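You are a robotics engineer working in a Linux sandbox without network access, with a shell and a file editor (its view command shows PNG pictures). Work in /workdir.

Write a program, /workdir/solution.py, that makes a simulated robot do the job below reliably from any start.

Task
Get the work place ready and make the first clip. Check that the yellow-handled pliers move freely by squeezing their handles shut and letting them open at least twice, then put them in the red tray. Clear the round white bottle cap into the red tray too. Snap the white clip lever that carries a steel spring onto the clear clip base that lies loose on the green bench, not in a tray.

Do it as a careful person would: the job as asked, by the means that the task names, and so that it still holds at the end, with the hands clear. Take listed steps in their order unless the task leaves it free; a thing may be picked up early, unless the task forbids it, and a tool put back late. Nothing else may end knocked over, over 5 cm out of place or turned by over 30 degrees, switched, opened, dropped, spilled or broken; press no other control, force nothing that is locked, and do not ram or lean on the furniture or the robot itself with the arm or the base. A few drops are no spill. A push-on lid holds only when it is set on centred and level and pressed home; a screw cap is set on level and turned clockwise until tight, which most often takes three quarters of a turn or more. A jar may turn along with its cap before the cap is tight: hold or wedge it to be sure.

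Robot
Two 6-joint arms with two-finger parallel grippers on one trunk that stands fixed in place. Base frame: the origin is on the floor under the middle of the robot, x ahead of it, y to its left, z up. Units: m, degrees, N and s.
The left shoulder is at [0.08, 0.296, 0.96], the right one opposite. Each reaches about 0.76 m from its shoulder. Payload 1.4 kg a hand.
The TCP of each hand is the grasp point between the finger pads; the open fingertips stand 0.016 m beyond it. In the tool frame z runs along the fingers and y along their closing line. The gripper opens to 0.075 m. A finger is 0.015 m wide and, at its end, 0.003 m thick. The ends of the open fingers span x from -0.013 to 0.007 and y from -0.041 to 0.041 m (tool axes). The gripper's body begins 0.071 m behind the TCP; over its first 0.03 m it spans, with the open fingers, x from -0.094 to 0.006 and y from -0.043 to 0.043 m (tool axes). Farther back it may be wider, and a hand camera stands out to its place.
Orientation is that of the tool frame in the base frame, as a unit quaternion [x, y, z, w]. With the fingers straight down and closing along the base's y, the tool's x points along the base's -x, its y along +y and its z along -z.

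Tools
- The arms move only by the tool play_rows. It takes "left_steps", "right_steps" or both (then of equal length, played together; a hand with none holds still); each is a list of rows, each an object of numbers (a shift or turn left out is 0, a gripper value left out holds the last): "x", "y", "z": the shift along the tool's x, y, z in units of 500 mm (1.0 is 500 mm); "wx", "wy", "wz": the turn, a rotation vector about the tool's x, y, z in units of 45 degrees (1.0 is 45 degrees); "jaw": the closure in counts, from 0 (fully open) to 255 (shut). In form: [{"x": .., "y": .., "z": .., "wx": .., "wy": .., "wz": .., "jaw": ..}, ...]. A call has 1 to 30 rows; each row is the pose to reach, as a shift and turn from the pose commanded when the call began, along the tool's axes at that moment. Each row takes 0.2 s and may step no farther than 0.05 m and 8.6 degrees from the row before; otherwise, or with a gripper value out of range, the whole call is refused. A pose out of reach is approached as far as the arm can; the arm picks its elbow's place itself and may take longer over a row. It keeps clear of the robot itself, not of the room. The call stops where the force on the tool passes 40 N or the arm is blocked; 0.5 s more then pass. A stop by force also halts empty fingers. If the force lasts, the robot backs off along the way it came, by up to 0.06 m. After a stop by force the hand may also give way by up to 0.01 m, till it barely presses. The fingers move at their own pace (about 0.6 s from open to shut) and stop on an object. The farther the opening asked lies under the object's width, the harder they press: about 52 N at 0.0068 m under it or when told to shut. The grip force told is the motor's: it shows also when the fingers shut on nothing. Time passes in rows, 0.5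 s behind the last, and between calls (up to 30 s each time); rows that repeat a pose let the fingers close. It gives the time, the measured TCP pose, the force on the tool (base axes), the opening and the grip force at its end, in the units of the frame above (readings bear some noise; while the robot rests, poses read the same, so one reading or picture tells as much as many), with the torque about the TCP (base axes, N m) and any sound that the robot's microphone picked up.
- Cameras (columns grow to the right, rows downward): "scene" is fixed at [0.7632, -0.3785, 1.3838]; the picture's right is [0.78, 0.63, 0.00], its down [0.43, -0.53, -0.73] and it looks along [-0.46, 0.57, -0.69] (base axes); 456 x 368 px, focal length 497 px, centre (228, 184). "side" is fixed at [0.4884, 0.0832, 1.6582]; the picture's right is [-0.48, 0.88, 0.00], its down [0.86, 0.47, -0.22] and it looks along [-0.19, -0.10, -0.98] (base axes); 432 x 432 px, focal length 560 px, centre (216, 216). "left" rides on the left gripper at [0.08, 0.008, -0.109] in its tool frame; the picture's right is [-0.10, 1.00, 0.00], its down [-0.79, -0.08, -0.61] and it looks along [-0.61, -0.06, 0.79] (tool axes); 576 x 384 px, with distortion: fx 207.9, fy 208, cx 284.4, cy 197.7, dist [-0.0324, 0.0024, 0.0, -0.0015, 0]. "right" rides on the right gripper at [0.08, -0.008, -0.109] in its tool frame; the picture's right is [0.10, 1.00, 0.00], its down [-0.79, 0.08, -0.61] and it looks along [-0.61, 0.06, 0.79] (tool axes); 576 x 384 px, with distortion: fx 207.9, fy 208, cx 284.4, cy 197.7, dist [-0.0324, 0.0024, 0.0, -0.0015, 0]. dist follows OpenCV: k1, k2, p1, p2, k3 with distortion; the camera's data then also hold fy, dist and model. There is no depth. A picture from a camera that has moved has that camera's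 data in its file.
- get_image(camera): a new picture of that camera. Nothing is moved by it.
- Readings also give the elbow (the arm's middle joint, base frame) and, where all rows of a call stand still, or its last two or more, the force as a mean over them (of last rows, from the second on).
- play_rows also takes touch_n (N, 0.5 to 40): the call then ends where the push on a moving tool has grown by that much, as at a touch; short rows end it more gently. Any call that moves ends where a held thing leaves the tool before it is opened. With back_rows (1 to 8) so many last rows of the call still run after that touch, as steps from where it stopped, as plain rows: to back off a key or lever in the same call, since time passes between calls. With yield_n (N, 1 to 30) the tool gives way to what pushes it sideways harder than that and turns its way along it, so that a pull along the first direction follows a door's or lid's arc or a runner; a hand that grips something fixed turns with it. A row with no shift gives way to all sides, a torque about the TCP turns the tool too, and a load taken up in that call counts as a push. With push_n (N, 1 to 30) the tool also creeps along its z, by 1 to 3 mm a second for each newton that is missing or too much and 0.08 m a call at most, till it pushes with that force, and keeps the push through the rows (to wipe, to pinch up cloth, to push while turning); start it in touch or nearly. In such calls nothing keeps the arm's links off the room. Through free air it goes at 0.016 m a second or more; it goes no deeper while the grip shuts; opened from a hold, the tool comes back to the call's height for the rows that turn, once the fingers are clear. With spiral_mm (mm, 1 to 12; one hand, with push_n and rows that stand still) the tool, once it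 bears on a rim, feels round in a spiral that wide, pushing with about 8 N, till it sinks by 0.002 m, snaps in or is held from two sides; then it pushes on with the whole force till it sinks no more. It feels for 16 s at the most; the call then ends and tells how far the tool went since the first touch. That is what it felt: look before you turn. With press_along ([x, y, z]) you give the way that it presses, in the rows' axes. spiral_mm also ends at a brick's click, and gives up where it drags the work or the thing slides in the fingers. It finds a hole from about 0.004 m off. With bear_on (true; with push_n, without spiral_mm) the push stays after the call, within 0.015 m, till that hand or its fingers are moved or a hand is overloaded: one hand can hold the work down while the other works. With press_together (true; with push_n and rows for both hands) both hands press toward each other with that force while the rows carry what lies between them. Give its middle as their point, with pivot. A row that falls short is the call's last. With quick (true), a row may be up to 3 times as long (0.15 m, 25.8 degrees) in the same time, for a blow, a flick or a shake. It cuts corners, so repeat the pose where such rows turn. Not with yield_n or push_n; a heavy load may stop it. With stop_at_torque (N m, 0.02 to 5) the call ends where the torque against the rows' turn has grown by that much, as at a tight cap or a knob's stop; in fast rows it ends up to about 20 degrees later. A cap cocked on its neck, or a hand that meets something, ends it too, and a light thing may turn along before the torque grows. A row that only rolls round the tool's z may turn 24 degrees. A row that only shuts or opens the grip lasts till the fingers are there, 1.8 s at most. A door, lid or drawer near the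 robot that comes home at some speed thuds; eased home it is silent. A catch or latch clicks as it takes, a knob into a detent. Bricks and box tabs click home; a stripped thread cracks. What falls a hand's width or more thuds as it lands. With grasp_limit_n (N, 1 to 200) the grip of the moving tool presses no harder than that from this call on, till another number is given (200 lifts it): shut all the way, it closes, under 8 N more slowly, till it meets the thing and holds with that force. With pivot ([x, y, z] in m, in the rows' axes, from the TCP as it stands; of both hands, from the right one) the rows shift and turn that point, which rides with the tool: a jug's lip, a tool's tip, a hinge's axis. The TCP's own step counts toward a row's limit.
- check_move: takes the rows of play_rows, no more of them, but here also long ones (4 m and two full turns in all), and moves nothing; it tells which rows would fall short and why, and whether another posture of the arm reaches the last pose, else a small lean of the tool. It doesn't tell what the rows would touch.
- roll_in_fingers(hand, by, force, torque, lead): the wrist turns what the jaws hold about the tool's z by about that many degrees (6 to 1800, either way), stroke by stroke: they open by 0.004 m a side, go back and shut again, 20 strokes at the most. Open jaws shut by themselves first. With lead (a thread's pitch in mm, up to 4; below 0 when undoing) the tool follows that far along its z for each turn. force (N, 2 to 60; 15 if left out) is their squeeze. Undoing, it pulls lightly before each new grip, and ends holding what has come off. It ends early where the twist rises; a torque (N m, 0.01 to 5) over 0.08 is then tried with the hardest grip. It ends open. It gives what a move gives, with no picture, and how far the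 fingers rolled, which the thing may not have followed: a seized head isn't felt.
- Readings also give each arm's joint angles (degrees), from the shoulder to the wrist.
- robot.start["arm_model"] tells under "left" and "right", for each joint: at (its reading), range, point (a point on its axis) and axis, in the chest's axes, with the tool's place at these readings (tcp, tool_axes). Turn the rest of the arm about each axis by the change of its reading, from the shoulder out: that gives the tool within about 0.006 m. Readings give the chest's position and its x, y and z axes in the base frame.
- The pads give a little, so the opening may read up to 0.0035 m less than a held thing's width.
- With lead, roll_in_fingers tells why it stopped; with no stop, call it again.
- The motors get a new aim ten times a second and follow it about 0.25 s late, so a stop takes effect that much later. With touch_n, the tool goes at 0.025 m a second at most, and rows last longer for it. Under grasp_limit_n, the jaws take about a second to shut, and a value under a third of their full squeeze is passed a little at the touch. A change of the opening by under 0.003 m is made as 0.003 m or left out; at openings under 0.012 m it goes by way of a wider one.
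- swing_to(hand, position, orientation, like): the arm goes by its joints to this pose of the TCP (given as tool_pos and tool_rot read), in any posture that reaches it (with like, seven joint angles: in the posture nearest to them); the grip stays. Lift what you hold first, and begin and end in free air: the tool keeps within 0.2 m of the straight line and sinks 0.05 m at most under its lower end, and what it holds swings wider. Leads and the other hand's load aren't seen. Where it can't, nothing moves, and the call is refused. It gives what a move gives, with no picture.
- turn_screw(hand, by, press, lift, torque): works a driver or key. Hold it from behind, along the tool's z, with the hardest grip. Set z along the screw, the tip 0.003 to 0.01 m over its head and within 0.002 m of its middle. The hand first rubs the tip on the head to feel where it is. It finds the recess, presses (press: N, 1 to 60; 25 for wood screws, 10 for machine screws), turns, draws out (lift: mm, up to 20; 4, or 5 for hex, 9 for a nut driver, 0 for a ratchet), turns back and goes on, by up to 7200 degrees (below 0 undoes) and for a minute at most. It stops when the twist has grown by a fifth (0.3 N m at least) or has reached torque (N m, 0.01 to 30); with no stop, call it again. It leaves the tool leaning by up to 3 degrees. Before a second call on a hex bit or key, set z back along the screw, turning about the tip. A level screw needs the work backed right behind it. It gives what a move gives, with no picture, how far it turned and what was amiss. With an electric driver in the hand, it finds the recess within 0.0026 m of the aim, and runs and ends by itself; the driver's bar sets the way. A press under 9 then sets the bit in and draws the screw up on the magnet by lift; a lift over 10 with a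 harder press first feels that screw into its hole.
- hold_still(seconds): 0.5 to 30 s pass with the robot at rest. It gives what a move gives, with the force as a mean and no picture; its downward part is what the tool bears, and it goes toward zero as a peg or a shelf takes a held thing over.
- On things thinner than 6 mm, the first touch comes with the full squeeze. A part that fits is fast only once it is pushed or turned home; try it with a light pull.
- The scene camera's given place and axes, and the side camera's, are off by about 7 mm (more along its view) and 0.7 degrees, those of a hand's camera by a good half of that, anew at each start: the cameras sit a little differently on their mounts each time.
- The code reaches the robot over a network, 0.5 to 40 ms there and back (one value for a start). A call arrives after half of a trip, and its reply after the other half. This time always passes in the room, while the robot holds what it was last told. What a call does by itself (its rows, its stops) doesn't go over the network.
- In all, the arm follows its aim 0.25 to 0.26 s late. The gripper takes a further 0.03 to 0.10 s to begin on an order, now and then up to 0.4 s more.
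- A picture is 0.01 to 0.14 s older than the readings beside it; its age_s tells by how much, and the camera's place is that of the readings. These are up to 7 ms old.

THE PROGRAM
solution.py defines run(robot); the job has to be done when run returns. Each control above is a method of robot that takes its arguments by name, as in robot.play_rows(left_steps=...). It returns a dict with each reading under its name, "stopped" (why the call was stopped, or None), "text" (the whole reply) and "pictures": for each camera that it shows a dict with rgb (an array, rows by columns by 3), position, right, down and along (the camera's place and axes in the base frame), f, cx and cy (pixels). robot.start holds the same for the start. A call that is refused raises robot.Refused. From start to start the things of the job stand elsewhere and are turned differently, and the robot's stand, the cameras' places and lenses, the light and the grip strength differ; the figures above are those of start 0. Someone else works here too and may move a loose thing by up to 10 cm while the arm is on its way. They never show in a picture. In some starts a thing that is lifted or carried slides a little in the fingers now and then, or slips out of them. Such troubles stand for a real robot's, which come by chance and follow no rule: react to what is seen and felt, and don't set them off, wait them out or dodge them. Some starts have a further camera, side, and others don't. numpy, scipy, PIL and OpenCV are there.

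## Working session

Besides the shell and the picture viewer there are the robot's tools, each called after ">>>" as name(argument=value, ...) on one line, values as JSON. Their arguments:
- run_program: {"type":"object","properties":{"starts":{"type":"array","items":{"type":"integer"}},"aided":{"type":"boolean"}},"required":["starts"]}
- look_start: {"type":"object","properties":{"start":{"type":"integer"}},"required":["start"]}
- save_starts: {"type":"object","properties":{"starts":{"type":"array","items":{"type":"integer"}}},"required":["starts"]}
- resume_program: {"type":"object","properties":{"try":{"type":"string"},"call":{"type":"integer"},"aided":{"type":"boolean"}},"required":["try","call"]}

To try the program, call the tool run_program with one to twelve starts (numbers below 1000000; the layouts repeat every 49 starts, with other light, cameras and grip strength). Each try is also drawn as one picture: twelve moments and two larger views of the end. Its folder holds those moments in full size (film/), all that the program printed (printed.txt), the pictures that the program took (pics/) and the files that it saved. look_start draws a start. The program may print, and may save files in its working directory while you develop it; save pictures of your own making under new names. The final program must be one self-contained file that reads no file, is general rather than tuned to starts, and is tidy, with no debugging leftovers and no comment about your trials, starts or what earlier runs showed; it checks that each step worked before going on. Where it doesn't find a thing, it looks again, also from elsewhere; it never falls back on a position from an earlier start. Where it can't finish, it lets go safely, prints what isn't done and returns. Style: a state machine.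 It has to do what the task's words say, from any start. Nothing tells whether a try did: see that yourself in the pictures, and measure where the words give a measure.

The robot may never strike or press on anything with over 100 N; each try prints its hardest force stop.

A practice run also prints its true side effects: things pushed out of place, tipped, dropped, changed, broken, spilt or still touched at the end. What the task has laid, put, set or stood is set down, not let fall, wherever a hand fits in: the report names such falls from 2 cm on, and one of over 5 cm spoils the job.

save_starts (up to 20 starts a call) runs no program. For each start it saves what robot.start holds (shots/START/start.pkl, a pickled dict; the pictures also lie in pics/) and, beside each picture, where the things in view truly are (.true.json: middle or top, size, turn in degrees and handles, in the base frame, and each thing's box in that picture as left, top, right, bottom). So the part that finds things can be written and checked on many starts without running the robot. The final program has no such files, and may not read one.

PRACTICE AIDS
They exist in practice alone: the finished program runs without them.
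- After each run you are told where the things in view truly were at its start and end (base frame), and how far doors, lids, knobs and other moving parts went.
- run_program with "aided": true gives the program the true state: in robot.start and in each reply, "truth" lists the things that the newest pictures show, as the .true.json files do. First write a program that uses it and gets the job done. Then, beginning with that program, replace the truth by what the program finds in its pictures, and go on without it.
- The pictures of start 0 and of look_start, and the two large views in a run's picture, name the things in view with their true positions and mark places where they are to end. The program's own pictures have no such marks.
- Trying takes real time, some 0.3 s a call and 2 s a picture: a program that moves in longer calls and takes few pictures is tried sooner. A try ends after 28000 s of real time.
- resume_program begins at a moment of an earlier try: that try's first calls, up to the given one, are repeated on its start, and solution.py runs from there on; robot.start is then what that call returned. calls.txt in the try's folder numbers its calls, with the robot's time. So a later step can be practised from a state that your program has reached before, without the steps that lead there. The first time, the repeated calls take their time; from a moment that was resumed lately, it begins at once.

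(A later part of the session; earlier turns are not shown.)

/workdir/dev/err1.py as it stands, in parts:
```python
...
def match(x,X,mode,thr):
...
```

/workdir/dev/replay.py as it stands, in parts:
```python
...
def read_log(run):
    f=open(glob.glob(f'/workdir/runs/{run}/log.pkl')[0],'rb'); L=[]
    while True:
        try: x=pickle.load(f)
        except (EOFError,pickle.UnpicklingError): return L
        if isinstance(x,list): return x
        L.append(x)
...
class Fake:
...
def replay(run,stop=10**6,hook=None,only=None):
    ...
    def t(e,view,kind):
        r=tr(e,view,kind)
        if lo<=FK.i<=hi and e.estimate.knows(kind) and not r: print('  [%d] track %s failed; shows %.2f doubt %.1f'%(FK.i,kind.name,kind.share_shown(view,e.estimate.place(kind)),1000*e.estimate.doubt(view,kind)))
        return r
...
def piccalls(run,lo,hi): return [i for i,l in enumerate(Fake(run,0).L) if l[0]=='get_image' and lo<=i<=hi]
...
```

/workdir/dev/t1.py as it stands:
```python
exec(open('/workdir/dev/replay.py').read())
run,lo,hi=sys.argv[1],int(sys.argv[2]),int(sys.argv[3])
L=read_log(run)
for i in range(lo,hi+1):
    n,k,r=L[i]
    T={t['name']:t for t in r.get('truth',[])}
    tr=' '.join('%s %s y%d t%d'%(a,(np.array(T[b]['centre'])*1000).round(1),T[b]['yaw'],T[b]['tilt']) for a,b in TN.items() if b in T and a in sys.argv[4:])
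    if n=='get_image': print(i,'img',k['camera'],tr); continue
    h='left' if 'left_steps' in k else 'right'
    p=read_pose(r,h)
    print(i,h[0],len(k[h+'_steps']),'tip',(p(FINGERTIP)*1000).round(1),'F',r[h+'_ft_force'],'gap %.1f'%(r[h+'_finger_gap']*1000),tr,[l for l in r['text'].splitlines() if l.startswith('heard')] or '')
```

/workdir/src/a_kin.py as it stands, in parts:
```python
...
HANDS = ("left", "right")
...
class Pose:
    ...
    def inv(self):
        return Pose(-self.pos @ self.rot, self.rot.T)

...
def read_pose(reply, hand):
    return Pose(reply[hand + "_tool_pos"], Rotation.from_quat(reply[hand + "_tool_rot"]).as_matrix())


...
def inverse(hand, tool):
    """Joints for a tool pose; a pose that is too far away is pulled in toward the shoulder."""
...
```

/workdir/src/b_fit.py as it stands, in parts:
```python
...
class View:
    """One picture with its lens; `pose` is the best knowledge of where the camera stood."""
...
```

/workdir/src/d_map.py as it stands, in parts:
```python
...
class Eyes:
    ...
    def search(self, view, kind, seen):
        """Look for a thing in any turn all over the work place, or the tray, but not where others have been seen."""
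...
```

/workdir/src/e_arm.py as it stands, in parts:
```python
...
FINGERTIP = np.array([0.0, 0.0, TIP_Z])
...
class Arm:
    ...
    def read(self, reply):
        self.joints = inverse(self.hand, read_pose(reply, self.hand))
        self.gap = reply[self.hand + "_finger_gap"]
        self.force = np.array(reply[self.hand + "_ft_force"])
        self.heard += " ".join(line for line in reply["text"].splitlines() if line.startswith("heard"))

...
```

View /workdir/dev/a.png

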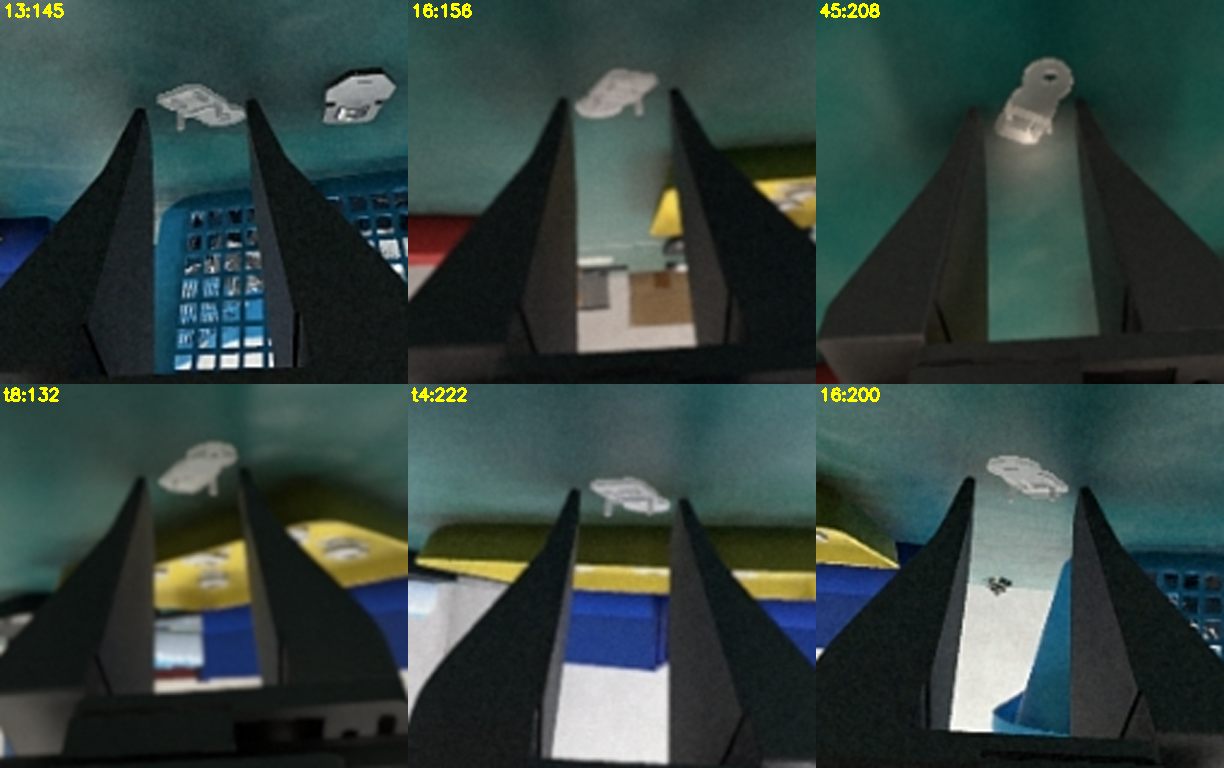

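```bash
cd /workdir && cat > dev/gr1.py <<'E'
exec(open('/workdir/dev/replay.py').read())
import re
for d in sorted(sum([glob.glob('/workdir/runs/%s_*'%r) for r in sys.argv[1:]],[])):
    run=d.split('/')[-1]; txt=open(d+'/dbg.txt').read().splitlines(); L=None
    for j,l in enumerate(txt):
        m=re.match(r'\[(\d+)\] reached (base|lever) miss (\[.*?\]) q (.*)',l)
        if not m: continue
        L=L or read_log(run); i=int(m[1]); lo=[int(re.match(r'\[(\d+)\]',t)[1]) for t in txt[:j] if 'lowered' in t][-1]
        opt=[t for t in txt[:j] if re.search('(relay .*s|choose) '+m[2],t)][-1]
        h='left' if 'left_steps' in L[lo][1] else 'right'
        z=lambda i:read_pose([x for x in L[:i+1] if x[0]=='play_rows'][-1][2],h)(FINGERTIP)*1000
        print(run[:3],run[9:].rjust(2),m[2].ljust(5),re.search(r'face.*lean \S+',opt)[0].ljust(18),'before %.1f after %.1f'%(z(i)[2]-z(lo)[2],z(i+1)[2]-z(lo)[2]),'creep',(z(i+1)-z(i)).round(1),'gap %.1f'%(L[i+2][2][h+'_finger_gap']*1000),'MISS' if 'missed' in txt[j+1] else '', 'n',i-lo)
E
python dev/gr1.py 037 038 039 | sort -k3,3 -s
```

```text
037 14 base  face 0 lean 38     before 2.2 after 2.7 creep [0.5 0.4 0.5] gap 13.6  n 9
037  6 base  face 180 lean 38   before 2.6 after 2.7 creep [ 1.  -0.1  0.1] gap 13.8  n 3
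037  8 base  face 0 lean 30     before 1.6 after 1.7 creep [0.1 0.9 0.1] gap 13.6  n 7
037 14 lever face 0 lean 30     before 2.7 after 3.0 creep [ 0.2 -0.5  0.3] gap 17.3  n 17
037 14 lever face 0 lean 18     before 3.8 after 4.7 creep [-1.7  0.2  0.9] gap 16.3  n 9
037  5 lever face 0 lean 18     before 3.1 after 3.6 creep [1.5 0.5 0.4] gap 14.3  n 6
037  6 lever face 0 lean 18     before 2.3 after 2.3 creep [-0.3 -0.2 -0. ] gap 16.1  n 5
037  7 lever face 0 lean 18     before 2.8 after 2.9 creep [ 1.6 -0.4  0. ] gap 14.3  n 14
037  8 lever face 0 lean 30     before 0.7 after 1.0 creep [-0.8  1.   0.2] gap 16.9  n 10
037  8 lever face 0 lean 18     before 2.6 after 2.5 creep [-0.7  0.1 -0.1] gap 16.2  n 9
037  8 lever face 0 lean 18     before 2.5 after 2.5 creep [ 0.1  0.3 -0. ] gap 16.1  n 6
037  8 lever face 0 lean 18     before 1.9 after 2.0 creep [ 0.1 -0.   0.1] gap 16.2  n 9
037  8 lever face 0 lean 18     before 2.9 after 3.7 creep [0.9 0.8 0.7] gap 14.1  n 5
037  8 lever face 0 lean 18     before 2.8 after 2.9 creep [0.8 0.8 0.1] gap 16.1  n 6Traceback (most recent call last):
  File "/workdir/dev/gr1.py", line 12, in <module>
    print(run[:3],run[9:].rjust(2),m[2].ljust(5),re.search(r'face.*lean \S+',opt)[0].ljust(18),'before %.1f after %.1f'%(z(i)[2]-z(lo)[2],z(i+1)[2]-z(lo)[2]),'creep',(z(i+1)-z(i)).round(1),'gap %.1f'%(L[i+2][2][h+'_finger_gap']*1000),'MISS' if 'missed' in txt[j+1] else '', 'n',i-lo)
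                                                 ~~~~~~~~~~~~~~~~~~~~~~~~~~~~~~~~^^^
TypeError: 'NoneType' object is not subscriptable
```

```bash
cd /workdir && sed -i "s/if re.search('(relay .\*s|choose) '+m\[2\],t)\]/if re.search('(relay .*s|choose) '+m[2]+'.*face',t)]/" dev/gr1.py && python dev/gr1.py 038 039 | sort -k3,3 -s
```

```text
Traceback (most recent call last):
  File "/workdir/dev/gr1.py", line 9, in <module>
    opt=[t for t in txt[:j] if re.search('(relay .*s|choose) '+m[2]+'.*face',t)][-1]
        ~~~~~~~~~~~~~~~~~~~~~~~~~~~~~~~~~~~~~~~~~~~~~~~~~~~~~~~~~~~~~~~~~~~~~~~~^^^^
IndexError: list index out of range
```

```bash
cd /workdir && python - <<'E'
s=open('dev/gr1.py').read()
s=s.replace("opt=[t for t in txt[:j] if re.search('(relay .*s|choose) '+m[2]+'.*face',t)][-1]","opt=(['face ? lean ?']+[t for t in txt[:j] if re.search('(relay .*s|choose) '+m[2]+'.*face',t)])[-1]")
open('dev/gr1.py','w').write(s)
E
python dev/gr1.py 038 039 | sort -k3,3 -s; python dev/t1.py 039_start8 160 172 lever;  python dev/t1.py 039_start8 188 198 lever
```

```text
038 16 base  face ? lean ?      before 3.4 after -0.3 creep [-2.6 -0.4 -3.7] gap 0.0  n 17
038 18 base  face 180 lean -10  before 1.1 after 2.1 creep [ 2.7 -1.5  1. ] gap 13.7  n 5
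038 19 base  face 180 lean 38   before -0.2 after 1.2 creep [ 2.2 -2.7  1.4] gap 2.7 MISS n 20
038 19 base  face 180 lean 38   before 0.2 after 1.1 creep [ 1.6 -4.5  0.9] gap 2.7 MISS n 27
038 19 base  face 180 lean 38   before 0.6 after 1.8 creep [ 0.5 -3.2  1.2] gap 2.7 MISS n 18
038 19 base  face 180 lean 38   before 0.4 after 0.7 creep [ 0.2 -0.9  0.3] gap 3.0 MISS n 24
038 19 base  face 180 lean 30   before -0.2 after 1.3 creep [ 2.1 -3.1  1.5] gap 3.4 MISS n 19
038 19 base  face 180 lean 30   before 0.2 after 1.2 creep [ 1.  -2.7  0.9] gap 3.4 MISS n 16
038 20 base  face 180 lean 10   before 1.8 after 2.0 creep [ 6.8 -2.6  0.2] gap 13.7  n 5
038 31 base  face 0 lean 20     before 2.7 after 2.8 creep [-0.2 -0.2  0.1] gap 13.7  n 11
038  4 base  face 180 lean 38   before 2.0 after -1.9 creep [-2.2  1.1 -3.9] gap 0.0  n 8
038  4 base  face 180 lean 38   before 1.8 after -0.6 creep [-0.2  0.6 -2.4] gap 0.0  n 7
038  4 base  face 180 lean 38   before 2.3 after 0.1 creep [-1.8 -1.1 -2.2] gap 0.0  n 6
038  4 base  face 180 lean 38   before 1.7 after 0.2 creep [-1.7 -1.4 -1.5] gap 0.0  n 13
038  4 base  face 180 lean 38   before 1.4 after -3.0 creep [-2.   1.5 -4.4] gap 0.0  n 7
038  4 base  face 180 lean 38   before 2.1 after 0.3 creep [-0.4  0.5 -1.7] gap 0.0  n 8
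038  4 base  face 180 lean 38   before 1.6 after -1.8 creep [-1.2  1.2 -3.4] gap 0.0  n 8
038  4 base  face 180 lean 38   before 2.3 after 0.2 creep [-0.2  0.4 -2.1] gap 0.0  n 9
038  4 base  face 180 lean 38   before 1.9 after -1.3 creep [-1.   0.8 -3.2] gap 0.0  n 16
038  4 base  face 180 lean 38   before 2.0 after -1.8 creep [-1.7  0.6 -3.8] gap 0.0  n 7
038 44 base  face 0 lean 38     before 2.6 after 2.1 creep [ 0.2 -0.4 -0.5] gap 0.0 MISS n 14
038 44 base  face 180 lean 38   before 1.0 after 0.9 creep [-0.7 -0.9 -0.1] gap 13.3  n 17
038  8 base  face 0 lean 38     before 1.6 after -0.5 creep [-1.   0.4 -2.1] gap 0.0  n 17
038  8 base  face 0 lean 38     before 2.0 after -0.2 creep [-2.  -0.7 -2.1] gap 0.0  n 13
038  8 base  face 0 lean 38     before 1.5 after -0.3 creep [-0.8 -0.8 -1.8] gap 0.0  n 6
038  8 base  face 0 lean 38     before 1.8 after -0.6 creep [-1.   0.9 -2.4] gap 0.0  n 7
038  8 base  face 0 lean 38     before 1.4 after -0.7 creep [-0.8  0.5 -2. ] gap 0.0  n 5
038  8 base  face 0 lean 38     before 1.5 after -0.8 creep [-1.1  0.3 -2.3] gap 0.0  n 9
038  8 base  face 0 lean 38     before 2.1 after -0.2 creep [-1.3  0.1 -2.2] gap 0.0  n 22
038  8 base  face 0 lean 38     before 2.6 after -0.2 creep [-2.  -0.9 -2.9] gap 0.0  n 11
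038  8 base  face 0 lean 38     before 1.9 after -0.7 creep [-2.  -0.2 -2.6] gap 0.0  n 6
038  8 base  face 0 lean 38     before 2.0 after -1.0 creep [-1.8 -0.7 -3. ] gap 0.0  n 13
038  8 base  face 0 lean 38     before 1.3 after -1.0 creep [-0.5 -0.8 -2.3] gap 0.6  n 11
038  8 base  face 0 lean 20     before 1.5 after -0.6 creep [ 0.2 -2.  -2.1] gap 0.0  n 8
039 13 base  face 150 lean 38   before 2.8 after 4.2 creep [ 1.7 -0.5  1.4] gap 8.8 MISS n 12
039 16 base  face -150 lean 38  before 2.1 after 6.6 creep [ 3.1 -1.9  4.5] gap 0.0 MISS n 3
039 16 base  face -30 lean 44   before 0.6 after 0.4 creep [-1.3  0.6 -0.2] gap 13.6  n 14
039 19 base  face 180 lean 38   before 0.8 after 0.8 creep [0.3 0.3 0. ] gap 13.7  n 8
039 20 base  face 180 lean 10   before 1.7 after 1.8 creep [ 0.3 -0.   0.1] gap 13.7  n 10
039 27 base  face 180 lean -0   before 1.4 after 1.6 creep [ 2.8 -2.7  0.2] gap 13.8  n 12
039 28 base  face 0 lean 20     before 0.1 after -4.2 creep [-1.8  0.9 -4.3] gap 13.8  n 19
039 38 base  face 15 lean 20    before 1.2 after 1.0 creep [ 0.2 -0.6 -0.3] gap 13.6  n 9
039  4 base  face 150 lean 44   before 1.8 after 2.3 creep [-0.1 -0.2  0.5] gap 13.8  n 7
039 44 base  face -15 lean 38   before 1.6 after 1.6 creep [ 0.7 -0.7 -0. ] gap 13.3  n 19
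039 45 base  face 30 lean 10    before -0.0 after -0.3 creep [-0.4 -1.1 -0.3] gap 0.0 MISS n 15
039 45 base  face 0 lean 20     before 0.8 after 0.9 creep [ 0.1 -0.6  0.1] gap 13.8  n 19
039  8 base  face 30 lean 38    before 0.1 after 0.2 creep [0.1 0.4 0.1] gap 13.0  n 12
038 18 lever face 0 lean 18     before 2.9 after 4.1 creep [0.5 0.1 1.2] gap 14.4  n 5
038 20 lever face 0 lean 18     before 3.1 after 4.5 creep [2.7 0.2 1.3] gap 14.3  n 18
038 30 lever face 0 lean 18     before 2.9 after 3.2 creep [0.6 0.6 0.3] gap 14.3  n 27
038 31 lever face 0 lean 18     before 4.0 after 3.0 creep [-0.5 -0.3 -1. ] gap 14.0  n 15
038 35 lever face 0 lean 18     before 2.7 after 2.5 creep [-0.  -0.3 -0.2] gap 14.4  n 9
038 44 lever face 0 lean 18     before 3.3 after 3.4 creep [ 0.  -0.2  0.1] gap 14.2  n 27
038 44 lever face 0 lean 18     before 2.6 after 2.6 creep [ 0.2 -0.4  0. ] gap 14.2  n 14
038 44 lever face 0 lean 18     before 2.6 after 4.8 creep [0.  0.4 2.2] gap 14.2  n 9
038 45 lever face 0 lean 18     before 2.8 after 2.5 creep [ 0.9 -0.3 -0.4] gap 14.3  n 9
039 13 lever face 0 lean 18     before 3.5 after 4.6 creep [1.4 0.4 1.1] gap 14.3  n 10
039 13 lever face 0 lean 18     before 2.7 after 2.1 creep [-1.   0.9 -0.6] gap 16.0  n 10
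039 13 lever face 0 lean 18     before 1.4 after 1.8 creep [ 2.1 -0.5  0.4] gap 14.3  n 13
039 16 lever face 0 lean 18     before 3.5 after 4.3 creep [ 0.5 -0.   0.8] gap 14.4  n 21
039 19 lever face 0 lean 18     before 3.2 after 3.0 creep [-0.4 -0.8 -0.2] gap 14.4  n 10
039 20 lever face 0 lean 18     before 3.6 after 3.6 creep [ 1.  -0.3  0. ] gap 14.3  n 10
039 27 lever face 0 lean 18     before 3.3 after 3.5 creep [-1.8  1.6  0.2] gap 14.3  n 7
039 27 lever face 0 lean 18     before 3.1 after 3.7 creep [ 0.2 -0.4  0.6] gap 14.3  n 8
039 28 lever face 0 lean 18     before 3.0 after 3.2 creep [-0.8  0.8  0.2] gap 14.3  n 13
039 35 lever face 0 lean 18     before 3.8 after 4.5 creep [ 1.6 -0.9  0.6] gap 14.4  n 4
039 38 lever face 0 lean 18     before 3.1 after 3.6 creep [-0.5  0.1  0.5] gap 14.3  n 5
039  4 lever face 0 lean 18     before 2.9 after 2.3 creep [ 0.1 -0.1 -0.6] gap 14.3  n 8
039 44 lever face 0 lean 18     before 2.5 after 1.4 creep [ 0.4  0.1 -1.1] gap 14.2  n 15
039 45 lever face 0 lean 18     before 1.6 after 1.9 creep [-2.2  1.3  0.3] gap 16.1  n 27
039  8 lever face 0 lean 18     before 2.4 after 7.5 creep [2.2 1.4 5. ] gap 1.5 MISS n 5
039  8 lever face 0 lean 18     before 0.8 after 0.8 creep [0.1 0.7 0. ] gap 0.0 MISS n 7
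039  8 lever face 180 lean -10  before 1.5 after 1.5 creep [-0.1 -0.2  0. ] gap 17.1  n 8
039  8 lever face 0 lean 18     before 2.6 after 2.8 creep [-0.4  0.1  0.2] gap 14.1  n 6
160 l 2 tip [418.5 164.9 769.4] F [-1.2, 0.4, 1.9] gap 29.7 lever [416. 161. 754.] y-135 t13 
161 img left lever [416. 161. 754.] y-135 t13
162 l 1 tip [419.6 164.9 767.6] F [0.4, -0.3, 1.2] gap 29.7 lever [416. 161. 754.] y-135 t13 
163 l 1 tip [419.8 165.1 767.4] F [0.8, -1.0, -1.1] gap 29.7 lever [416. 161. 754.] y-135 t13 
164 l 1 tip [421.1 165.3 767.4] F [3.3, -1.7, -1.3] gap 29.7 lever [416. 161. 754.] y-135 t13 
165 l 6 tip [417.1 166.3 752.7] F [-2.8, 1.8, 5.5] gap 26.7 lever [416. 161. 754.] y-135 t13 
166 l 2 tip [417.7 167.2 752.6] F [-6.5, 2.4, 5.6] gap 26.6 lever [416. 161. 754.] y-135 t13 
167 l 1 tip [425.2 164.  754.6] F [1.7, -1.6, -2.1] gap 26.7 lever [416. 161. 754.] y-135 t13 
168 img left lever [416. 161. 754.] y-135 t13
169 l 1 tip [423.  163.6 756. ] F [0.6, 0.7, -1.0] gap 26.7 lever [416. 161. 754.] y-135 t13 
170 l 1 tip [421.4 164.5 755. ] F [-5.4, 3.1, 0.4] gap 26.7 lever [416. 161. 754.] y-135 t13 
171 img left lever [416. 161. 754.] y-135 t13
172 l 5 tip [423.6 165.9 760. ] F [1.2, -0.6, 3.6] gap 7.6 lever [420. 161. 757.] y-131 t53 
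188 l 6 tip [419.8 171.2 757. ] F [-4.0, -1.1, 5.2] gap 27.9 lever [415. 165. 754.] y-137 t13 
189 l 1 tip [421.1 169.6 758.9] F [2.4, -2.1, -1.5] gap 27.9 lever [415. 165. 754.] y-137 t13 
190 img left lever [415. 165. 754.] y-137 t13
191 l 1 tip [420.3 168.8 758.5] F [-1.3, 0.2, 2.4] gap 27.9 lever [415. 165. 754.] y-137 t13 
192 l 1 tip [419.3 168.  758.1] F [-1.4, 0.7, 1.6] gap 27.9 lever [415. 165. 754.] y-137 t13 
193 img left lever [415. 165. 754.] y-137 t13
194 l 1 tip [418.3 166.4 758. ] F [-2.7, 0.1, 2.2] gap 27.9 lever [415. 165. 754.] y-137 t13 
195 l 1 tip [418.2 166.8 757.7] F [0.4, -0.1, -0.3] gap 27.9 lever [415. 165. 754.] y-137 t13 
196 l 5 tip [418.3 167.5 757.7] F [-0.2, 0.4, 0.6] gap 0.0 lever [415. 166. 754.] y-138 t13 
197 l 2 tip [418.2 167.5 757.6] F [-0.7, 0.0, 2.3] gap 0.0 lever [415. 166. 754.] y-138 t13 
198 l 1 tip [418.2 167.1 757.9] F [-0.3, -0.2, 1.0] gap 0.0 lever [415. 166. 754.] y-138 t13 
```

```bash
cd /workdir && cat > dev/t.py <<'E'
exec(open('/workdir/dev/replay.py').read())
D=[]
for s in (16,8,13,45,28):
    L=read_log('039_start%d'%s); st=L[0][2]
    M={h:read_pose(st,h).inv()@View(h,st['pictures'][h]).told for h in HANDS}
    last=st
    for i,(n,k,r) in enumerate(L[1:],1):
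        if n=='play_rows' and 'refused' not in r: last=r
        elif n=='get_image' and k['camera'] in HANDS:
            h=k['camera']; t=View(h,r['pictures'][h]).told@M[h].inv(); d=(t(FINGERTIP)-read_pose(last,h)(FINGERTIP))*1000; D.append(d)
            if np.linalg.norm(d)>1.2: print(s,i,d.round(1),end=' | ')
D=np.array(D); print(); print(len(D),np.percentile(np.linalg.norm(D,axis=1),[10,50,75,90,97,99]),np.median(D,0))
p=r['pictures'] if 'pictures' in r and r['pictures'] else L[piccalls('039_start28',100,200)[3]][2]['pictures']
print({k:v for k,v in list(p.values())[0].items() if k!='rgb'}); print(last['left_tool_pos'],last['left_tool_rot'])
E
python dev/t.py
```

```text
16 9 [-1.2 -1.   0. ] | 16 38 [ 1.  -0.8 -0.1] | 16 50 [ 1.  -0.9 -0.1] | 16 55 [-1.4  0.1  0.6] | 16 57 [-1.4  0.4  0.3] | 16 59 [-1.4  0.1  0.6] | 16 64 [-1.5  0.2  0.6] | 16 66 [-1.6  0.1  0.4] | 16 164 [ 0.9 -0.9 -0.1] | 16 220 [-1.3 -1.1 -0.3] | 16 222 [-1.6 -0.6  0.2] | 16 224 [-1.6 -0.9  0.2] | 16 232 [-1.4 -0.9 -0. ] | 16 245 [-1.1 -0.7  0.3] | 16 262 [-1.  -0.8 -0.3] | 16 293 [-1.1 -0.6 -0.1] | 16 295 [-1.2 -0.5 -0.2] | 16 325 [-1.1 -0.7 -0.1] | 16 336 [-1.1 -0.4 -0. ] | 16 338 [-1.1 -0.7 -0.2] | 16 387 [-1.4 -0.6 -0. ] | 16 439 [-1.3 -0.8  0.2] | 16 454 [-1.2 -0.7  0.1] | 16 474 [-1.  -0.6 -0.3] | 16 481 [-1.2 -0.6 -0.2] | 16 485 [-1.  -0.6 -0.2] | 16 508 [-0.9 -0.9 -0.1] | 16 512 [-1.  -0.8  0. ] | 8 7 [ 1.6 -1.2  0.5] | 8 9 [-2.2 -1.  -0. ] | 8 14 [-1.   0.6 -0.4] | 8 20 [-1.2 -0.5  0.3] | 8 29 [-1.2 -0.5  0.3] | 8 34 [-1.1 -0.4  0.1] | 8 46 [-1.2 -0.4 -0.1] | 8 64 [1.  1.5 0.1] | 8 121 [-1.2 -0.2 -0.1] | 8 123 [-1.3 -0.2 -0.4] | 8 125 [-1.4 -0.3 -0.1] | 8 130 [-1.3 -0.3 -0.2] | 8 132 [-1.3 -0.  -0.2] | 8 155 [ 1.3 -0.5  0.1] | 8 157 [-2.1 -1.1  0.1] | 8 159 [-2.2 -1.1 -0.4] | 8 161 [-2.2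 -1.  -0.3] | 8 168 [-2.1 -1.2 -0.2] | 8 171 [-2.5 -1.  -0. ] | 8 179 [ 1.4 -1.2  0.4] | 8 181 [-1.9 -1.1 -0.2] | 8 183 [-2.  -1.  -0.3] | 8 185 [-2.3 -1.1 -0.3] | 8 190 [-2.  -0.8 -0.1] | 8 193 [-2.1 -1.2  0.1] | 8 203 [ 1.8 -1.2  0.4] | 8 205 [ 1.4 -4.8  0.2] | 8 207 [ 1.2 -4.6 -0.1] | 8 209 [ 1.6 -4.5 -0. ] | 8 214 [ 1.1 -4.3  0.2] | 8 217 [ 1.2 -4.7  0. ] | 8 234 [ 2.  -3.9  0.4] | 8 237 [-2.4 -1.8 -0.1] | 8 239 [-2.5 -1.8 -0.3] | 8 241 [-1.9 -1.8 -0.1] | 8 248 [-2.4 -1.7  0.1] | 8 252 [-2.5 -1.9 -0.1] | 8 259 [ 2.2 -1.1  0.3] | 8 261 [ 1.8 -1.3  0.1] | 8 263 [ 1.8 -1.5  0.2] | 8 265 [ 2.  -1.2  0.7] | 8 267 [ 2.  -1.4  0.1] | 8 271 [ 1.9 -1.4  0.3] | 8 273 [ 1.8 -1.4  0.4] | 8 275 [ 1.7 -1.1  0.5] | 8 278 [ 1.9 -1.3  0.3] | 8 280 [ 1.8 -1.2  0.5] | 8 282 [ 1.8 -1.3  0.1] | 8 284 [ 1.9 -1.1  0.3] | 8 287 [ 1.9 -1.   0.3] | 8 289 [ 1.8 -0.8  0.3] | 8 291 [ 1.9 -0.8  0.4] | 8 293 [ 1.9 -1.1  0.3] | 8 296 [ 1.8 -1.4  0.4] | 8 300 [ 2.  -1.1  0.1] | 8 302 [ 1.9 -1.6  0.2] | 8 304 [ 1.8 -1.6  0.5] | 8 306 [ 1.9 -1.7  0.6] | 8 308 [ 1.8 -1.6  0.3] | 8 310 [ 1.8 -1.5  0.7] | 8 312 [ 2.  -1.4  0.6] | 8 314 [ 2.  -1.4  0.6] | 8 316 [ 1.9 -1.5  0.2] | 8 318 [ 1.9 -1.4  0.3] | 8 320 [ 2.1 -1.5  0.4] | 8 322 [ 2.  -1.4  0.4] | 8 324 [ 2.1 -1.4  0.5] | 8 326 [ 1.9 -1.8  0.2] | 8 329 [ 1.8 -1.4  0.3] | 8 331 [ 2.  -1.2  0.5] | 8 333 [ 2.1 -1.5  0.5] | 8 335 [ 2.1 -1.5  0.4] | 8 337 [ 2.1 -1.6  0.3] | 8 339 [ 2.1 -1.6  0.3] | 8 341 [ 1.8 -1.6  0.4] | 8 344 [ 2.1 -1.6  0.3] | 8 350 [ 2.1 -1.5  0.3] | 8 353 [ 2.1 -1.3  0.3] | 8 358 [ 2.  -1.8  0.3] | 8 360 [ 1.8 -1.4 -0. ] | 8 362 [ 1.9 -1.4  0.2] | 8 364 [ 1.7 -1.3  0.2] | 8 366 [ 2.  -1.2  0.1] | 8 368 [ 1.9 -1.3  0.2] | 8 370 [ 2.  -1.4  0.4] | 8 372 [ 1.9 -1.5  0.4] | 8 374 [ 1.9 -1.4  0.4] | 8 376 [ 1.9 -1.5  0.4] | 8 378 [ 1.8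 -1.4  0.5] | 8 380 [ 1.9 -1.4  0.4] | 8 383 [ 1.8 -1.4  0.6] | 8 385 [ 2.2 -1.4  0.4] | 8 387 [ 1.7 -1.5  0.4] | 8 389 [ 1.9 -1.2  0.6] | 8 391 [ 1.7 -1.4  0.3] | 8 394 [ 2.3 -1.4  0.6] | 8 397 [ 2.  -1.4  0.5] | 8 399 [ 2.1 -1.5  0.1] | 8 401 [ 1.7 -1.2 -0. ] | 8 403 [ 1.7 -1.1  0. ] | 8 405 [ 1.6 -1.2  0. ] | 8 407 [ 1.6 -1.2  0. ] | 8 410 [ 1.7 -1.8  0.3] | 8 414 [ 2.  -1.4  0.2] | 8 416 [ 1.6 -1.5  0.1] | 8 418 [ 1.8 -1.1  0.2] | 8 420 [ 2.  -1.3  0.4] | 8 422 [ 1.6 -1.3  0.2] | 8 424 [ 2.  -1.2  0.3] | 8 426 [ 2.1 -1.3  0.3] | 8 435 [ 1.7 -1.2  0.3] | 13 9 [-1.3 -0.9 -0.6] | 13 22 [ 1.  -0.7 -0.5] | 13 30 [ 1.3 -0.4 -0.5] | 13 41 [ 1.3 -0.6 -0.1] | 13 53 [ 1.1 -0.5 -0.4] | 13 128 [-1.9 -1.3 -0.7] | 13 130 [-1.1 -1.1 -0.4] | 13 132 [-1.8 -0.9 -1.5] | 13 140 [-0.8 -1.5 -0.8] | 13 145 [-1.6 -1.5 -0.6] | 13 158 [ 1.1 -0.6  0.3] | 13 160 [-1.2 -0.9 -0.6] | 13 174 [ 0.9 -0.7 -0.4] | 13 176 [-1.2 -1.3 -0.5] | 13 178 [-1.2 -1.1 -0.4] | 13 180 [-1.4 -1.2 -0.2] | 13 185 [-1.1 -1.  -0.5] | 13 193 [-1.1 -0.9 -0.3] | 13 200 [-1.3 -1.7 -0.4] | 13 202 [-0.7 -1.8 -0.4] | 13 204 [-1.  -1.4 -0.2] | 13 206 [-1.2 -1.8 -0.3] | 13 208 [-1.2 -1.6 -0.2] | 13 213 [-0.3 -1.8 -0.1] | 13 215 [-1.  -1.5 -0.2] | 13 217 [-1.3 -1.6 -0.4] | 13 219 [-1.9 -1.8 -0.1] | 13 221 [-1.4 -1.7 -0.3] | 13 223 [-1.1 -2.  -0.5] | 13 225 [-1.2 -2.  -0.2] | 13 227 [-1.3 -1.8 -0.1] | 13 229 [-1.2 -1.8 -0.3] | 13 231 [-1.5 -1.8 -0.4] | 13 233 [-1.  -1.9 -0.3] | 13 235 [-1.1 -1.8 -0.3] | 13 239 [-1.4 -1.9 -0.1] | 13 241 [-1.3 -1.5 -0.4] | 13 243 [-1.  -1.5 -0.2] | 13 245 [-1.4 -1.7 -0.3] | 13 247 [-1.6 -1.8 -0.3] | 13 249 [-1.2 -1.8 -0.4] | 13 251 [-1.4 -1.9 -0.5] | 13 253 [-1.6 -2.  -0.4] | 13 255 [-1.1 -1.6 -0.1] | 13 257 [-1.1 -1.5 -0.1] | 13 259 [-1.2 -1.5 -0.4] | 13 261 [-1.2 -1.7 -0.3] | 13 281 [ 1.2 -0.5 -0.4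] | 13 296 [-1.2 -1.6 -0.3] | 13 298 [-1.1 -1.8 -0.1] | 13 300 [-1.1 -1.6 -0.5] | 13 302 [-1.3 -1.9 -0.3] | 13 304 [-1.  -1.8 -0.5] | 13 306 [-1.1 -1.9 -0.7] | 13 308 [-1.1 -1.7 -0.2] | 13 310 [-1.1 -1.1 -0.5] | 13 312 [-1.2 -1.2 -0.2] | 13 314 [-1.2 -1.6 -0.2] | 13 319 [-1.4 -1.9 -0.3] | 13 321 [-1.3 -1.9 -0.1] | 13 323 [-1.1 -1.9 -0.2] | 13 325 [-1.5 -1.5 -0.3] | 13 327 [-1.2 -1.8 -0.4] | 13 329 [-1.3 -1.8 -0.2] | 13 332 [-1.4 -1.6 -0. ] | 13 334 [-1.2 -1.8 -0.2] | 13 336 [-1.2 -1.9 -0.1] | 13 338 [-0.8 -2.4 -0.3] | 13 340 [-1.1 -1.7 -0.4] | 13 342 [-1.2 -1.7 -0.3] | 13 344 [-1.2 -1.8 -0.4] | 13 346 [-1.4 -1.7  0. ] | 13 348 [-1.5 -1.6 -0.2] | 13 350 [-1.6 -1.7 -0.4] | 13 352 [-1.4 -1.6 -0.4] | 13 354 [-1.5 -2.  -0.6] | 13 356 [-1.6 -1.9 -0.7] | 13 360 [-1.2 -1.8 -0.5] | 13 362 [-1.  -1.9 -0.4] | 13 364 [-1.1 -1.9 -0.3] | 13 366 [-1.1 -1.8 -0.2] | 13 368 [-1.3 -1.6 -0.1] | 13 370 [-1.3 -1.9 -0.3] | 13 372 [-1.3 -1.9 -0.2] | 13 374 [-1.2 -1.6 -0.6] | 13 376 [-1.1 -1.6 -0.6] | 13 378 [-1.  -1.9 -0.1] | 13 380 [-1.5 -1.5 -0.5] | 13 382 [-1.3 -1.6 -0.5] | 13 384 [-1.5 -2.2 -0. ] | 13 387 [-1.3 -1.7 -0.2] | 13 391 [-1.4 -1.4 -0.3] | 13 393 [-1.2 -2.  -0.1] | 13 395 [-1.1 -1.6 -0.3] | 13 397 [-1.1 -1.8  0.1] | 13 399 [-1.3 -1.8 -0.1] | 13 401 [-1.3 -1.4 -0.2] | 13 403 [-1.3 -1.9 -0.4] | 13 405 [-1.1 -1.7 -0.2] | 13 407 [-1.1 -1.5  0.1] | 13 410 [-1.3 -1.8 -0.3] | 13 412 [-1.4 -2.  -0.2] | 13 414 [-1.1 -1.8 -0.5] | 13 416 [-1.1 -1.8 -0.5] | 13 418 [-1.4 -1.6 -0.3] | 13 420 [-1.4 -1.9 -0.2] | 13 422 [-1.4 -1.7 -0.3] | 13 425 [-1.6 -1.8 -0.1] | 13 427 [-1.5 -1.7 -0.2] | 13 429 [-1.5 -1.6 -0.2] | 13 432 [-1.4 -1.7 -0.2] | 13 436 [-1.1 -1.7 -0.3] | 13 438 [-1.2 -1.5 -0.4] | 13 440 [-1.3 -1.6 -0.2] | 13 442 [-1.3 -1.6 -0.2] | 13 444 [-0.9 -1.2 -0.2] | 13 446 [-1.2 -1.7 -0.5] | 13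 448 [-1.4 -1.7 -0.5] | 13 450 [-1.3 -1.6 -0.1] | 13 452 [-1.3 -1.7 -0.2] | 13 454 [-1.3 -1.9 -0.2] | 13 456 [-1.2 -1.2 -0.2] | 13 458 [-1.3 -1.4 -0.3] | 13 460 [-1.6 -2.  -0.3] | 13 462 [-1.1 -2.  -0.2] | 13 466 [-1.  -1.2 -0.4] | 13 468 [-1.2 -1.6 -0.4] | 13 470 [-1.1 -1.8 -0.3] | 13 472 [-1.1 -1.9 -0.2] | 13 474 [-1.4 -1.5 -0.1] | 13 476 [-1.2 -1.3 -0.2] | 13 478 [-1.1 -1.7  0.1] | 13 481 [-1.3 -1.7 -0.1] | 13 483 [-1.5 -1.8 -0.5] | 13 485 [-1.1 -1.6 -0.1] | 13 487 [-1.5 -1.8 -0.1] | 13 489 [-1.4 -1.6 -0.1] | 13 492 [-1.6 -1.6 -0.2] | 13 496 [-1.1 -1.3  0. ] | 13 498 [-1.4 -1.7 -0.1] | 13 500 [-1.4 -1.7 -0.1] | 13 502 [-1.2 -1.8 -0. ] | 13 504 [-1.2 -1.3 -0.3] | 13 506 [-1.  -1.3 -0.1] | 13 508 [-1.1 -1.4 -0.2] | 13 510 [-1.1 -1.4 -0.2] | 13 512 [-0.9 -1.4 -0.2] | 13 514 [-0.8 -1.3 -0.2] | 13 516 [-1.2 -1.5 -0.2] | 13 528 [-1.5 -1.6 -0.4] | 13 539 [ 1.2 -0.1 -0.1] | 13 548 [ 1.2 -0.6 -0.6] | 13 558 [ 1.3 -0.4 -0.2] | 13 566 [-1.4 -1.7 -0. ] | 13 568 [-1.3 -1.5 -0.2] | 13 570 [-0.6 -2.1  0.3] | 13 572 [-1.3 -1.5 -0.3] | 13 574 [-1.2 -1.6 -0.1] | 13 579 [-1.3 -1.5 -0.1] | 13 581 [-1.2 -1.7 -0.2] | 13 583 [-1.2 -1.2  0.1] | 13 585 [-1.  -1.6 -0.4] | 13 587 [-1.2 -1.2 -0.3] | 13 589 [-1.3 -1.9 -0.3] | 13 591 [-0.9 -1.3 -0.2] | 13 593 [-1.3 -1.5 -0.4] | 13 595 [-1.  -1.8 -0.2] | 13 597 [-1.4 -1.9 -0.2] | 13 599 [-1.4 -1.5  0.1] | 13 601 [-1.1 -1.4 -0.1] | 13 605 [-1.3 -1.6 -0.3] | 13 607 [-1.2 -1.7 -0.5] | 13 609 [-1.6 -1.9 -0.2] | 13 611 [-1.  -1.7 -0.2] | 13 613 [-1.1 -1.7 -0.3] | 13 615 [-1.2 -1.5 -0.2] | 13 617 [-1.2 -1.4 -0.4] | 13 619 [-1.4 -1.6 -0.7] | 13 621 [-1.3 -1.9 -0.7] | 13 623 [-1.7 -1.7 -0.2] | 13 625 [-1.5 -1.7 -0.3] | 13 627 [-1.3 -1.9 -0.4] | 13 629 [-1.5 -1.9 -0.7] | 13 633 [-1.2 -1.9 -0.4] | 13 635 [-1.3 -1.8 -0.7] | 13 637 [-1.3 -1.9 -0.3] | 13 639 [-1.6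 -1.9 -0.2] | 13 641 [-1.4 -1.8 -0.5] | 13 643 [-1.4 -1.8 -0.4] | 13 645 [-1.6 -1.9 -0.4] | 13 647 [-1.5 -1.6 -0.2] | 13 649 [-1.4 -1.6 -0.3] | 13 651 [-1.5 -1.7 -0.7] | 13 653 [-1.5 -2.  -0.3] | 13 655 [-1.7 -1.5 -0.7] | 13 657 [-1.3 -1.8 -0.7] | 13 661 [-1.2 -2.  -0.5] | 13 665 [-1.4 -1.7  0.2] | 13 667 [-1.2 -1.7 -0.2] | 45 7 [ 2.  -0.4  0.2] | 45 9 [-1.3 -0.7  0. ] | 45 21 [-1.8 -1.1 -0. ] | 45 23 [-1.6 -1.2 -0.3] | 45 26 [ 2.  -0.5  0.1] | 45 28 [-1.2 -0.8 -0. ] | 45 35 [-1.3 -0.2  0.4] | 45 37 [-1.4 -0.   0.1] | 45 39 [-1.3 -0.3  0.3] | 45 54 [-1.4 -0.1  0.1] | 45 71 [-1.2 -0.3  0.4] | 45 97 [ 1.9 -0.4  0.1] | 45 99 [-1.1 -0.9  0. ] | 45 108 [-1.4 -0.2  0.1] | 45 110 [-1.3 -0.  -0.1] | 45 114 [-1.2 -0.   0.3] | 45 119 [-1.2 -0.1  0.2] | 45 128 [-1.4 -0.3 -0.1] | 45 146 [-1.1 -0.5 -0.2] | 45 186 [ 1.7 -0.3  0. ] | 45 188 [ 1.9 -0.2  0. ] | 45 190 [ 1.6 -0.1  0. ] | 45 202 [ 1.4  0.2 -0.1] | 45 208 [ 1.6 -0.2 -0.1] | 45 223 [ 2.  -0.4  0. ] | 45 228 [ 1.7 -0.6 -0.1] | 45 230 [-1.6 -0.6 -0.3] | 45 232 [-1.8 -0.6 -0.2] | 45 234 [-1.3 -0.7 -0.2] | 45 251 [-1.4 -0.8 -0.5] | 45 264 [-1.2 -0.8 -0.1] | 45 287 [ 2.7 -2.4 -0. ] | 45 289 [-1.2 -0.7 -0.5] | 45 291 [-1.7 -0.5 -0.5] | 45 293 [-1.6 -1.  -0.3] | 45 306 [-1.2 -0.9 -0.3] | 45 319 [-1.5 -0.6 -0.2] | 45 338 [ 2.4 -3.2  0. ] | 45 340 [ 2.1 -2.6  0.1] | 45 342 [ 2.2 -3.   0.4] | 45 344 [ 2.2 -2.9  0.2] | 45 347 [ 2.4 -2.8  0.2] | 45 349 [ 2.  -2.5 -0.2] | 45 351 [ 2.2 -2.6 -0.1] | 45 353 [ 2.  -2.9  0.1] | 45 355 [ 2.4 -2.8  0.3] | 45 357 [ 2.4 -2.9  0.2] | 45 359 [ 2.6 -2.7  0.2] | 45 361 [ 2.3 -2.6  0.1] | 45 363 [ 2.3 -3.   0.1] | 45 365 [ 2.4 -2.9  0. ] | 45 367 [ 2.4 -2.9  0.2] | 45 369 [ 2.5 -2.7  0.2] | 45 373 [ 2.4 -2.9  0.1] | 45 376 [ 2.4 -2.9  0.3] | 45 378 [ 2.4 -2.9 -0.1] | 45 380 [ 2.3 -2.6 -0. ] | 45 382 [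 2.3 -2.6 -0. ] | 45 384 [ 2.4 -2.7 -0. ] | 45 386 [ 2.4 -2.7 -0. ] | 45 388 [ 2.4 -2.7 -0. ] | 45 390 [ 2.  -2.7 -0. ] | 45 393 [ 2.4 -2.7  0.2] | 45 395 [ 2.6 -2.9 -0.1] | 45 397 [ 2.7 -3.1 -0.1] | 45 399 [ 2.7 -3.  -0.1] | 45 401 [ 2.2 -3.   0. ] | 45 403 [ 2.2 -2.8  0.3] | 45 406 [ 1.9 -2.8  0.1] | 45 410 [ 2.4 -2.9  0.5] | 45 412 [ 2.3 -2.8  0.1] | 45 414 [ 2.3 -3.1  0.5] | 45 416 [ 2.4 -2.8  0.5] | 45 418 [ 2.1 -2.8  0.4] | 45 420 [ 2.4 -3.1  0.3] | 45 422 [ 2.4 -2.8  0.1] | 45 424 [ 2.6 -2.6  0.2] | 45 426 [ 2.6 -2.7  0.2] | 45 428 [ 2.6 -2.6  0.2] | 45 430 [ 2.5 -2.6  0.2] | 45 432 [ 2.4 -2.8  0.2] | 45 434 [ 2.4 -2.8  0.2] | 45 436 [ 2.2 -2.6  0.2] | 45 440 [ 2.4 -2.9  0.1] | 45 442 [ 2.3 -2.9  0.4] | 45 444 [ 2.  -2.7 -0. ] | 45 446 [ 2.1 -2.7  0.1] | 45 448 [ 2.4 -2.7  0. ] | 45 450 [ 2.3 -2.7  0. ] | 45 452 [ 2.4 -3.   0.1] | 45 454 [ 2.4 -3.1  0.4] | 45 456 [ 2.2 -2.7  0.1] | 45 458 [ 2.3 -2.7  0.1] | 45 460 [ 2.2 -2.8  0.2] | 45 462 [ 2.5 -2.9  0.2] | 45 464 [ 2.2 -2.8  0.5] | 45 476 [ 2.9 -2.9 -0. ] | 28 7 [ 1.4  0.8 -0.3] | 28 9 [-0.6 -1.5 -0.1] | 28 25 [ 1.6  0.8 -0.4] | 28 27 [ 2.3  0.8 -0.8] | 28 29 [ 2.6  0.8 -0.9] | 28 31 [ 2.7  0.8 -0.9] | 28 40 [ 2.2  0.5 -0.6] | 28 45 [ 2.8  0.7 -0.6] | 28 71 [ 1.2  0.9 -0.3] | 28 276 [-0.7 -0.9 -0.5] | 28 305 [ 1.6  0.9 -0.7] | 28 307 [-0.6 -1.4 -0.6] | 28 309 [-0.6 -1.4 -0. ] | 28 311 [-0.3 -1.6 -0.4] | 28 320 [-0.5 -1.4 -0.4] | 28 330 [-0.1 -1.4 -0.2] | 28 338 [ 1.8  1.2 -0.2] | 28 340 [ 1.6  1.1 -0.1] | 28 342 [ 1.6  0.8 -0.3] | 28 344 [ 1.6  0.8 -0.2] | 28 352 [ 1.6  1.  -0.2] | 28 354 [ 1.4  1.  -0.2] | 28 356 [ 1.4  0.9 -0.2] | 28 358 [ 1.4  0.9 -0. ] | 28 367 [1.6 0.7 0.1] | 
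687 [0.76 1.82 2.32 3.04 3.78 4.07] [-0.82 -1.05 -0.06]
{'position': array([ 0.52, -0.17,  0.86]), 'right': array([-0.97, -0.19, -0.13]), 'down': array([-0.19,  0.33,  0.92]), 'along': array([-0.13,  0.92, -0.36]), 'f': 207.9, 'cx': 284.4, 'cy': 197.7, 'fy': 208.0, 'dist': array([-0.03,  0.  ,  0.  , -0.  ,  0.  ]), 'model': 'radial', 'age_s': 0.127}
[0.3459, 0.3008, 1.136] [-0.001, 0.955, 0.001, 0.297]
```

```bash
cd /workdir && sed -n '/\[125\] choose base/,/\[180\]/p' runs/039_start27/dbg.txt | cut -c1-160; python - <<'E'
exec(open('/workdir/dev/replay.py').read())
L=read_log('039_start27')
for i,(n,k,r) in enumerate(L):
    if 'refused' in r:
        print(i,k)
        for j in range(i-8,i):
            if L[j][0]=='play_rows': print(j,inverse('left',read_pose(L[j][2],'left')).round(1),{a:round(b,3) for a,b in L[j][1]['left_steps'][-1].items()})
E
echo; sed -n '1,12p' runs/039_start28/dbg.txt | cut -c1-160; python dev/t1.py 039_start28 40 52 pliers
```

```text
[125] choose base left ease 4.2 face 0 lean 5 bank 0
[136]   lowered True -2.1 above, Fz 4.5
[143] reached lever miss [ 0.64 -0.09  0.25] q [-25.  42.  95.  34.  17.  72.]
[146] took lever gap 14.3 held [ 7.43  0.   14.47]
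[155] behind gap 14.3 held [ 7.8  -0.07 14.47] q [-21.  35. 103.  33.   6.  67.] T [-19.  17.  21.] 0 5|0
Setback in snapping the lever onto the base: row 1 steps farther than a row can; nothing moved
[177]   lowered True -0.7 above, Fz 4.5
[180] set down lever
173 {'left_steps': [{'x': -0.053396786769027704, 'y': 0.034149523065265974, 'z': 0.015553064840699626, 'wx': -0.12144281726176329, 'wy': -0.200928369029087, 'wz': -0.00094887947690821}]}
165 [-21.   37.1 100.2  38.1   5.4  66.6] {'x': 0.016, 'y': 0.016, 'z': 0.012, 'wx': -0.048, 'wy': 0.057, 'wz': -0.003}
167 [-21.1  37.6  99.4  39.4   4.5  66.5] {'x': 0.015, 'y': 0.014, 'z': 0.011, 'wx': -0.042, 'wy': 0.057, 'wz': -0.004}
169 [-21.   38.2  99.4  39.7   4.1  66.2] {'x': 0.01, 'y': 0.013, 'z': 0.012, 'wx': -0.043, 'wy': 0.04, 'wz': -0.005}
171 [-21.6  38.8  99.   40.6   2.4  66.4] {'x': 0.01, 'y': 0.013, 'z': 0.008, 'wx': -0.039, 'wy': 0.039, 'wz': -0.006}

[16] survey 12s ['tray [0. 1.] 0', 'pliers [4. 1.] -3', 'cap [ 2. -0.] 0', 'base [ 3. -1.] 0', 'lever [ 3. -2.] -0']
[16] choose pliers right ease 11.9 face 180 lean 10 bank 0
Setback in checking the pliers: the pliers is not where it was
[25] found pliers [ 3. -1.] -3 True
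[25] choose pliers left ease 11.3 face 0 lean 20 bank 0
[38]   lowered True -0.6 above, Fz 4.2
[52] reached pliers miss [-0.    0.02  0.41] q [-31.  56.  70.  45. -18. -58.]
   [call 57] stopped in row 3 (left hand): the held thing left the tool; the commanded pose is now the measured one []
Setback in checking the pliers: left arm: stopped in row 3 (left hand): the held thing left the tool; the commanded pose is now the measured one
[60] choose pliers right ease 11.1 face 180 lean 20 bank 0
Setback in checking the pliers: the pliers is not where it was
[71] found pliers [ 3. -2.] -2 True
40 img left pliers [477.  -9. 755.] y92 t0
41 l 1 tip [466.7  27.3 751.6] F [3.1, -1.2, -1.0] gap 75.0 pliers [477.  -9. 755.] y92 t0 
42 l 1 tip [464.2  30.3 751.3] F [-4.2, 1.6, -0.7] gap 75.0 pliers [477.  -9. 755.] y92 t0 
43 l 1 tip [465.7  28.6 752. ] F [0.4, -0.5, -0.7] gap 75.0 pliers [477.  -9. 755.] y92 t0 
44 l 1 tip [467.9  27.7 753. ] F [9.1, -5.1, -1.8] gap 75.0 pliers [477.  -9. 755.] y92 t0 
45 img left pliers [477.  -9. 755.] y92 t0
46 l 1 tip [467.5  27.5 752.7] F [5.5, -3.2, -2.0] gap 75.0 pliers [477.  -9. 755.] y92 t0 
47 l 1 tip [468.3  27.6 754. ] F [5.2, -2.9, -1.9] gap 75.0 pliers [477.  -9. 755.] y92 t0 
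48 l 1 tip [467.1  27.9 754. ] F [0.7, -0.3, -0.7] gap 75.0 pliers [477.  -9. 755.] y92 t0 
49 l 1 tip [467.8  27.3 754.2] F [-4.5, 2.4, 0.7] gap 75.0 pliers [477.  -9. 755.] y92 t0 
50 l 1 tip [468.7  27.3 754.1] F [-0.4, -0.7, 1.6] gap 75.0 pliers [477.  -9. 755.] y92 t0 
51 l 1 tip [466.6  28.  753.9] F [-4.7, 3.1, 1.6] gap 75.0 pliers [477.  -9. 755.] y92 t0 
52 l 1 tip [468.1  27.3 754. ] F [2.3, -1.4, 0.5] gap 75.0 pliers [477.  -9. 755.] y92 t0 
```

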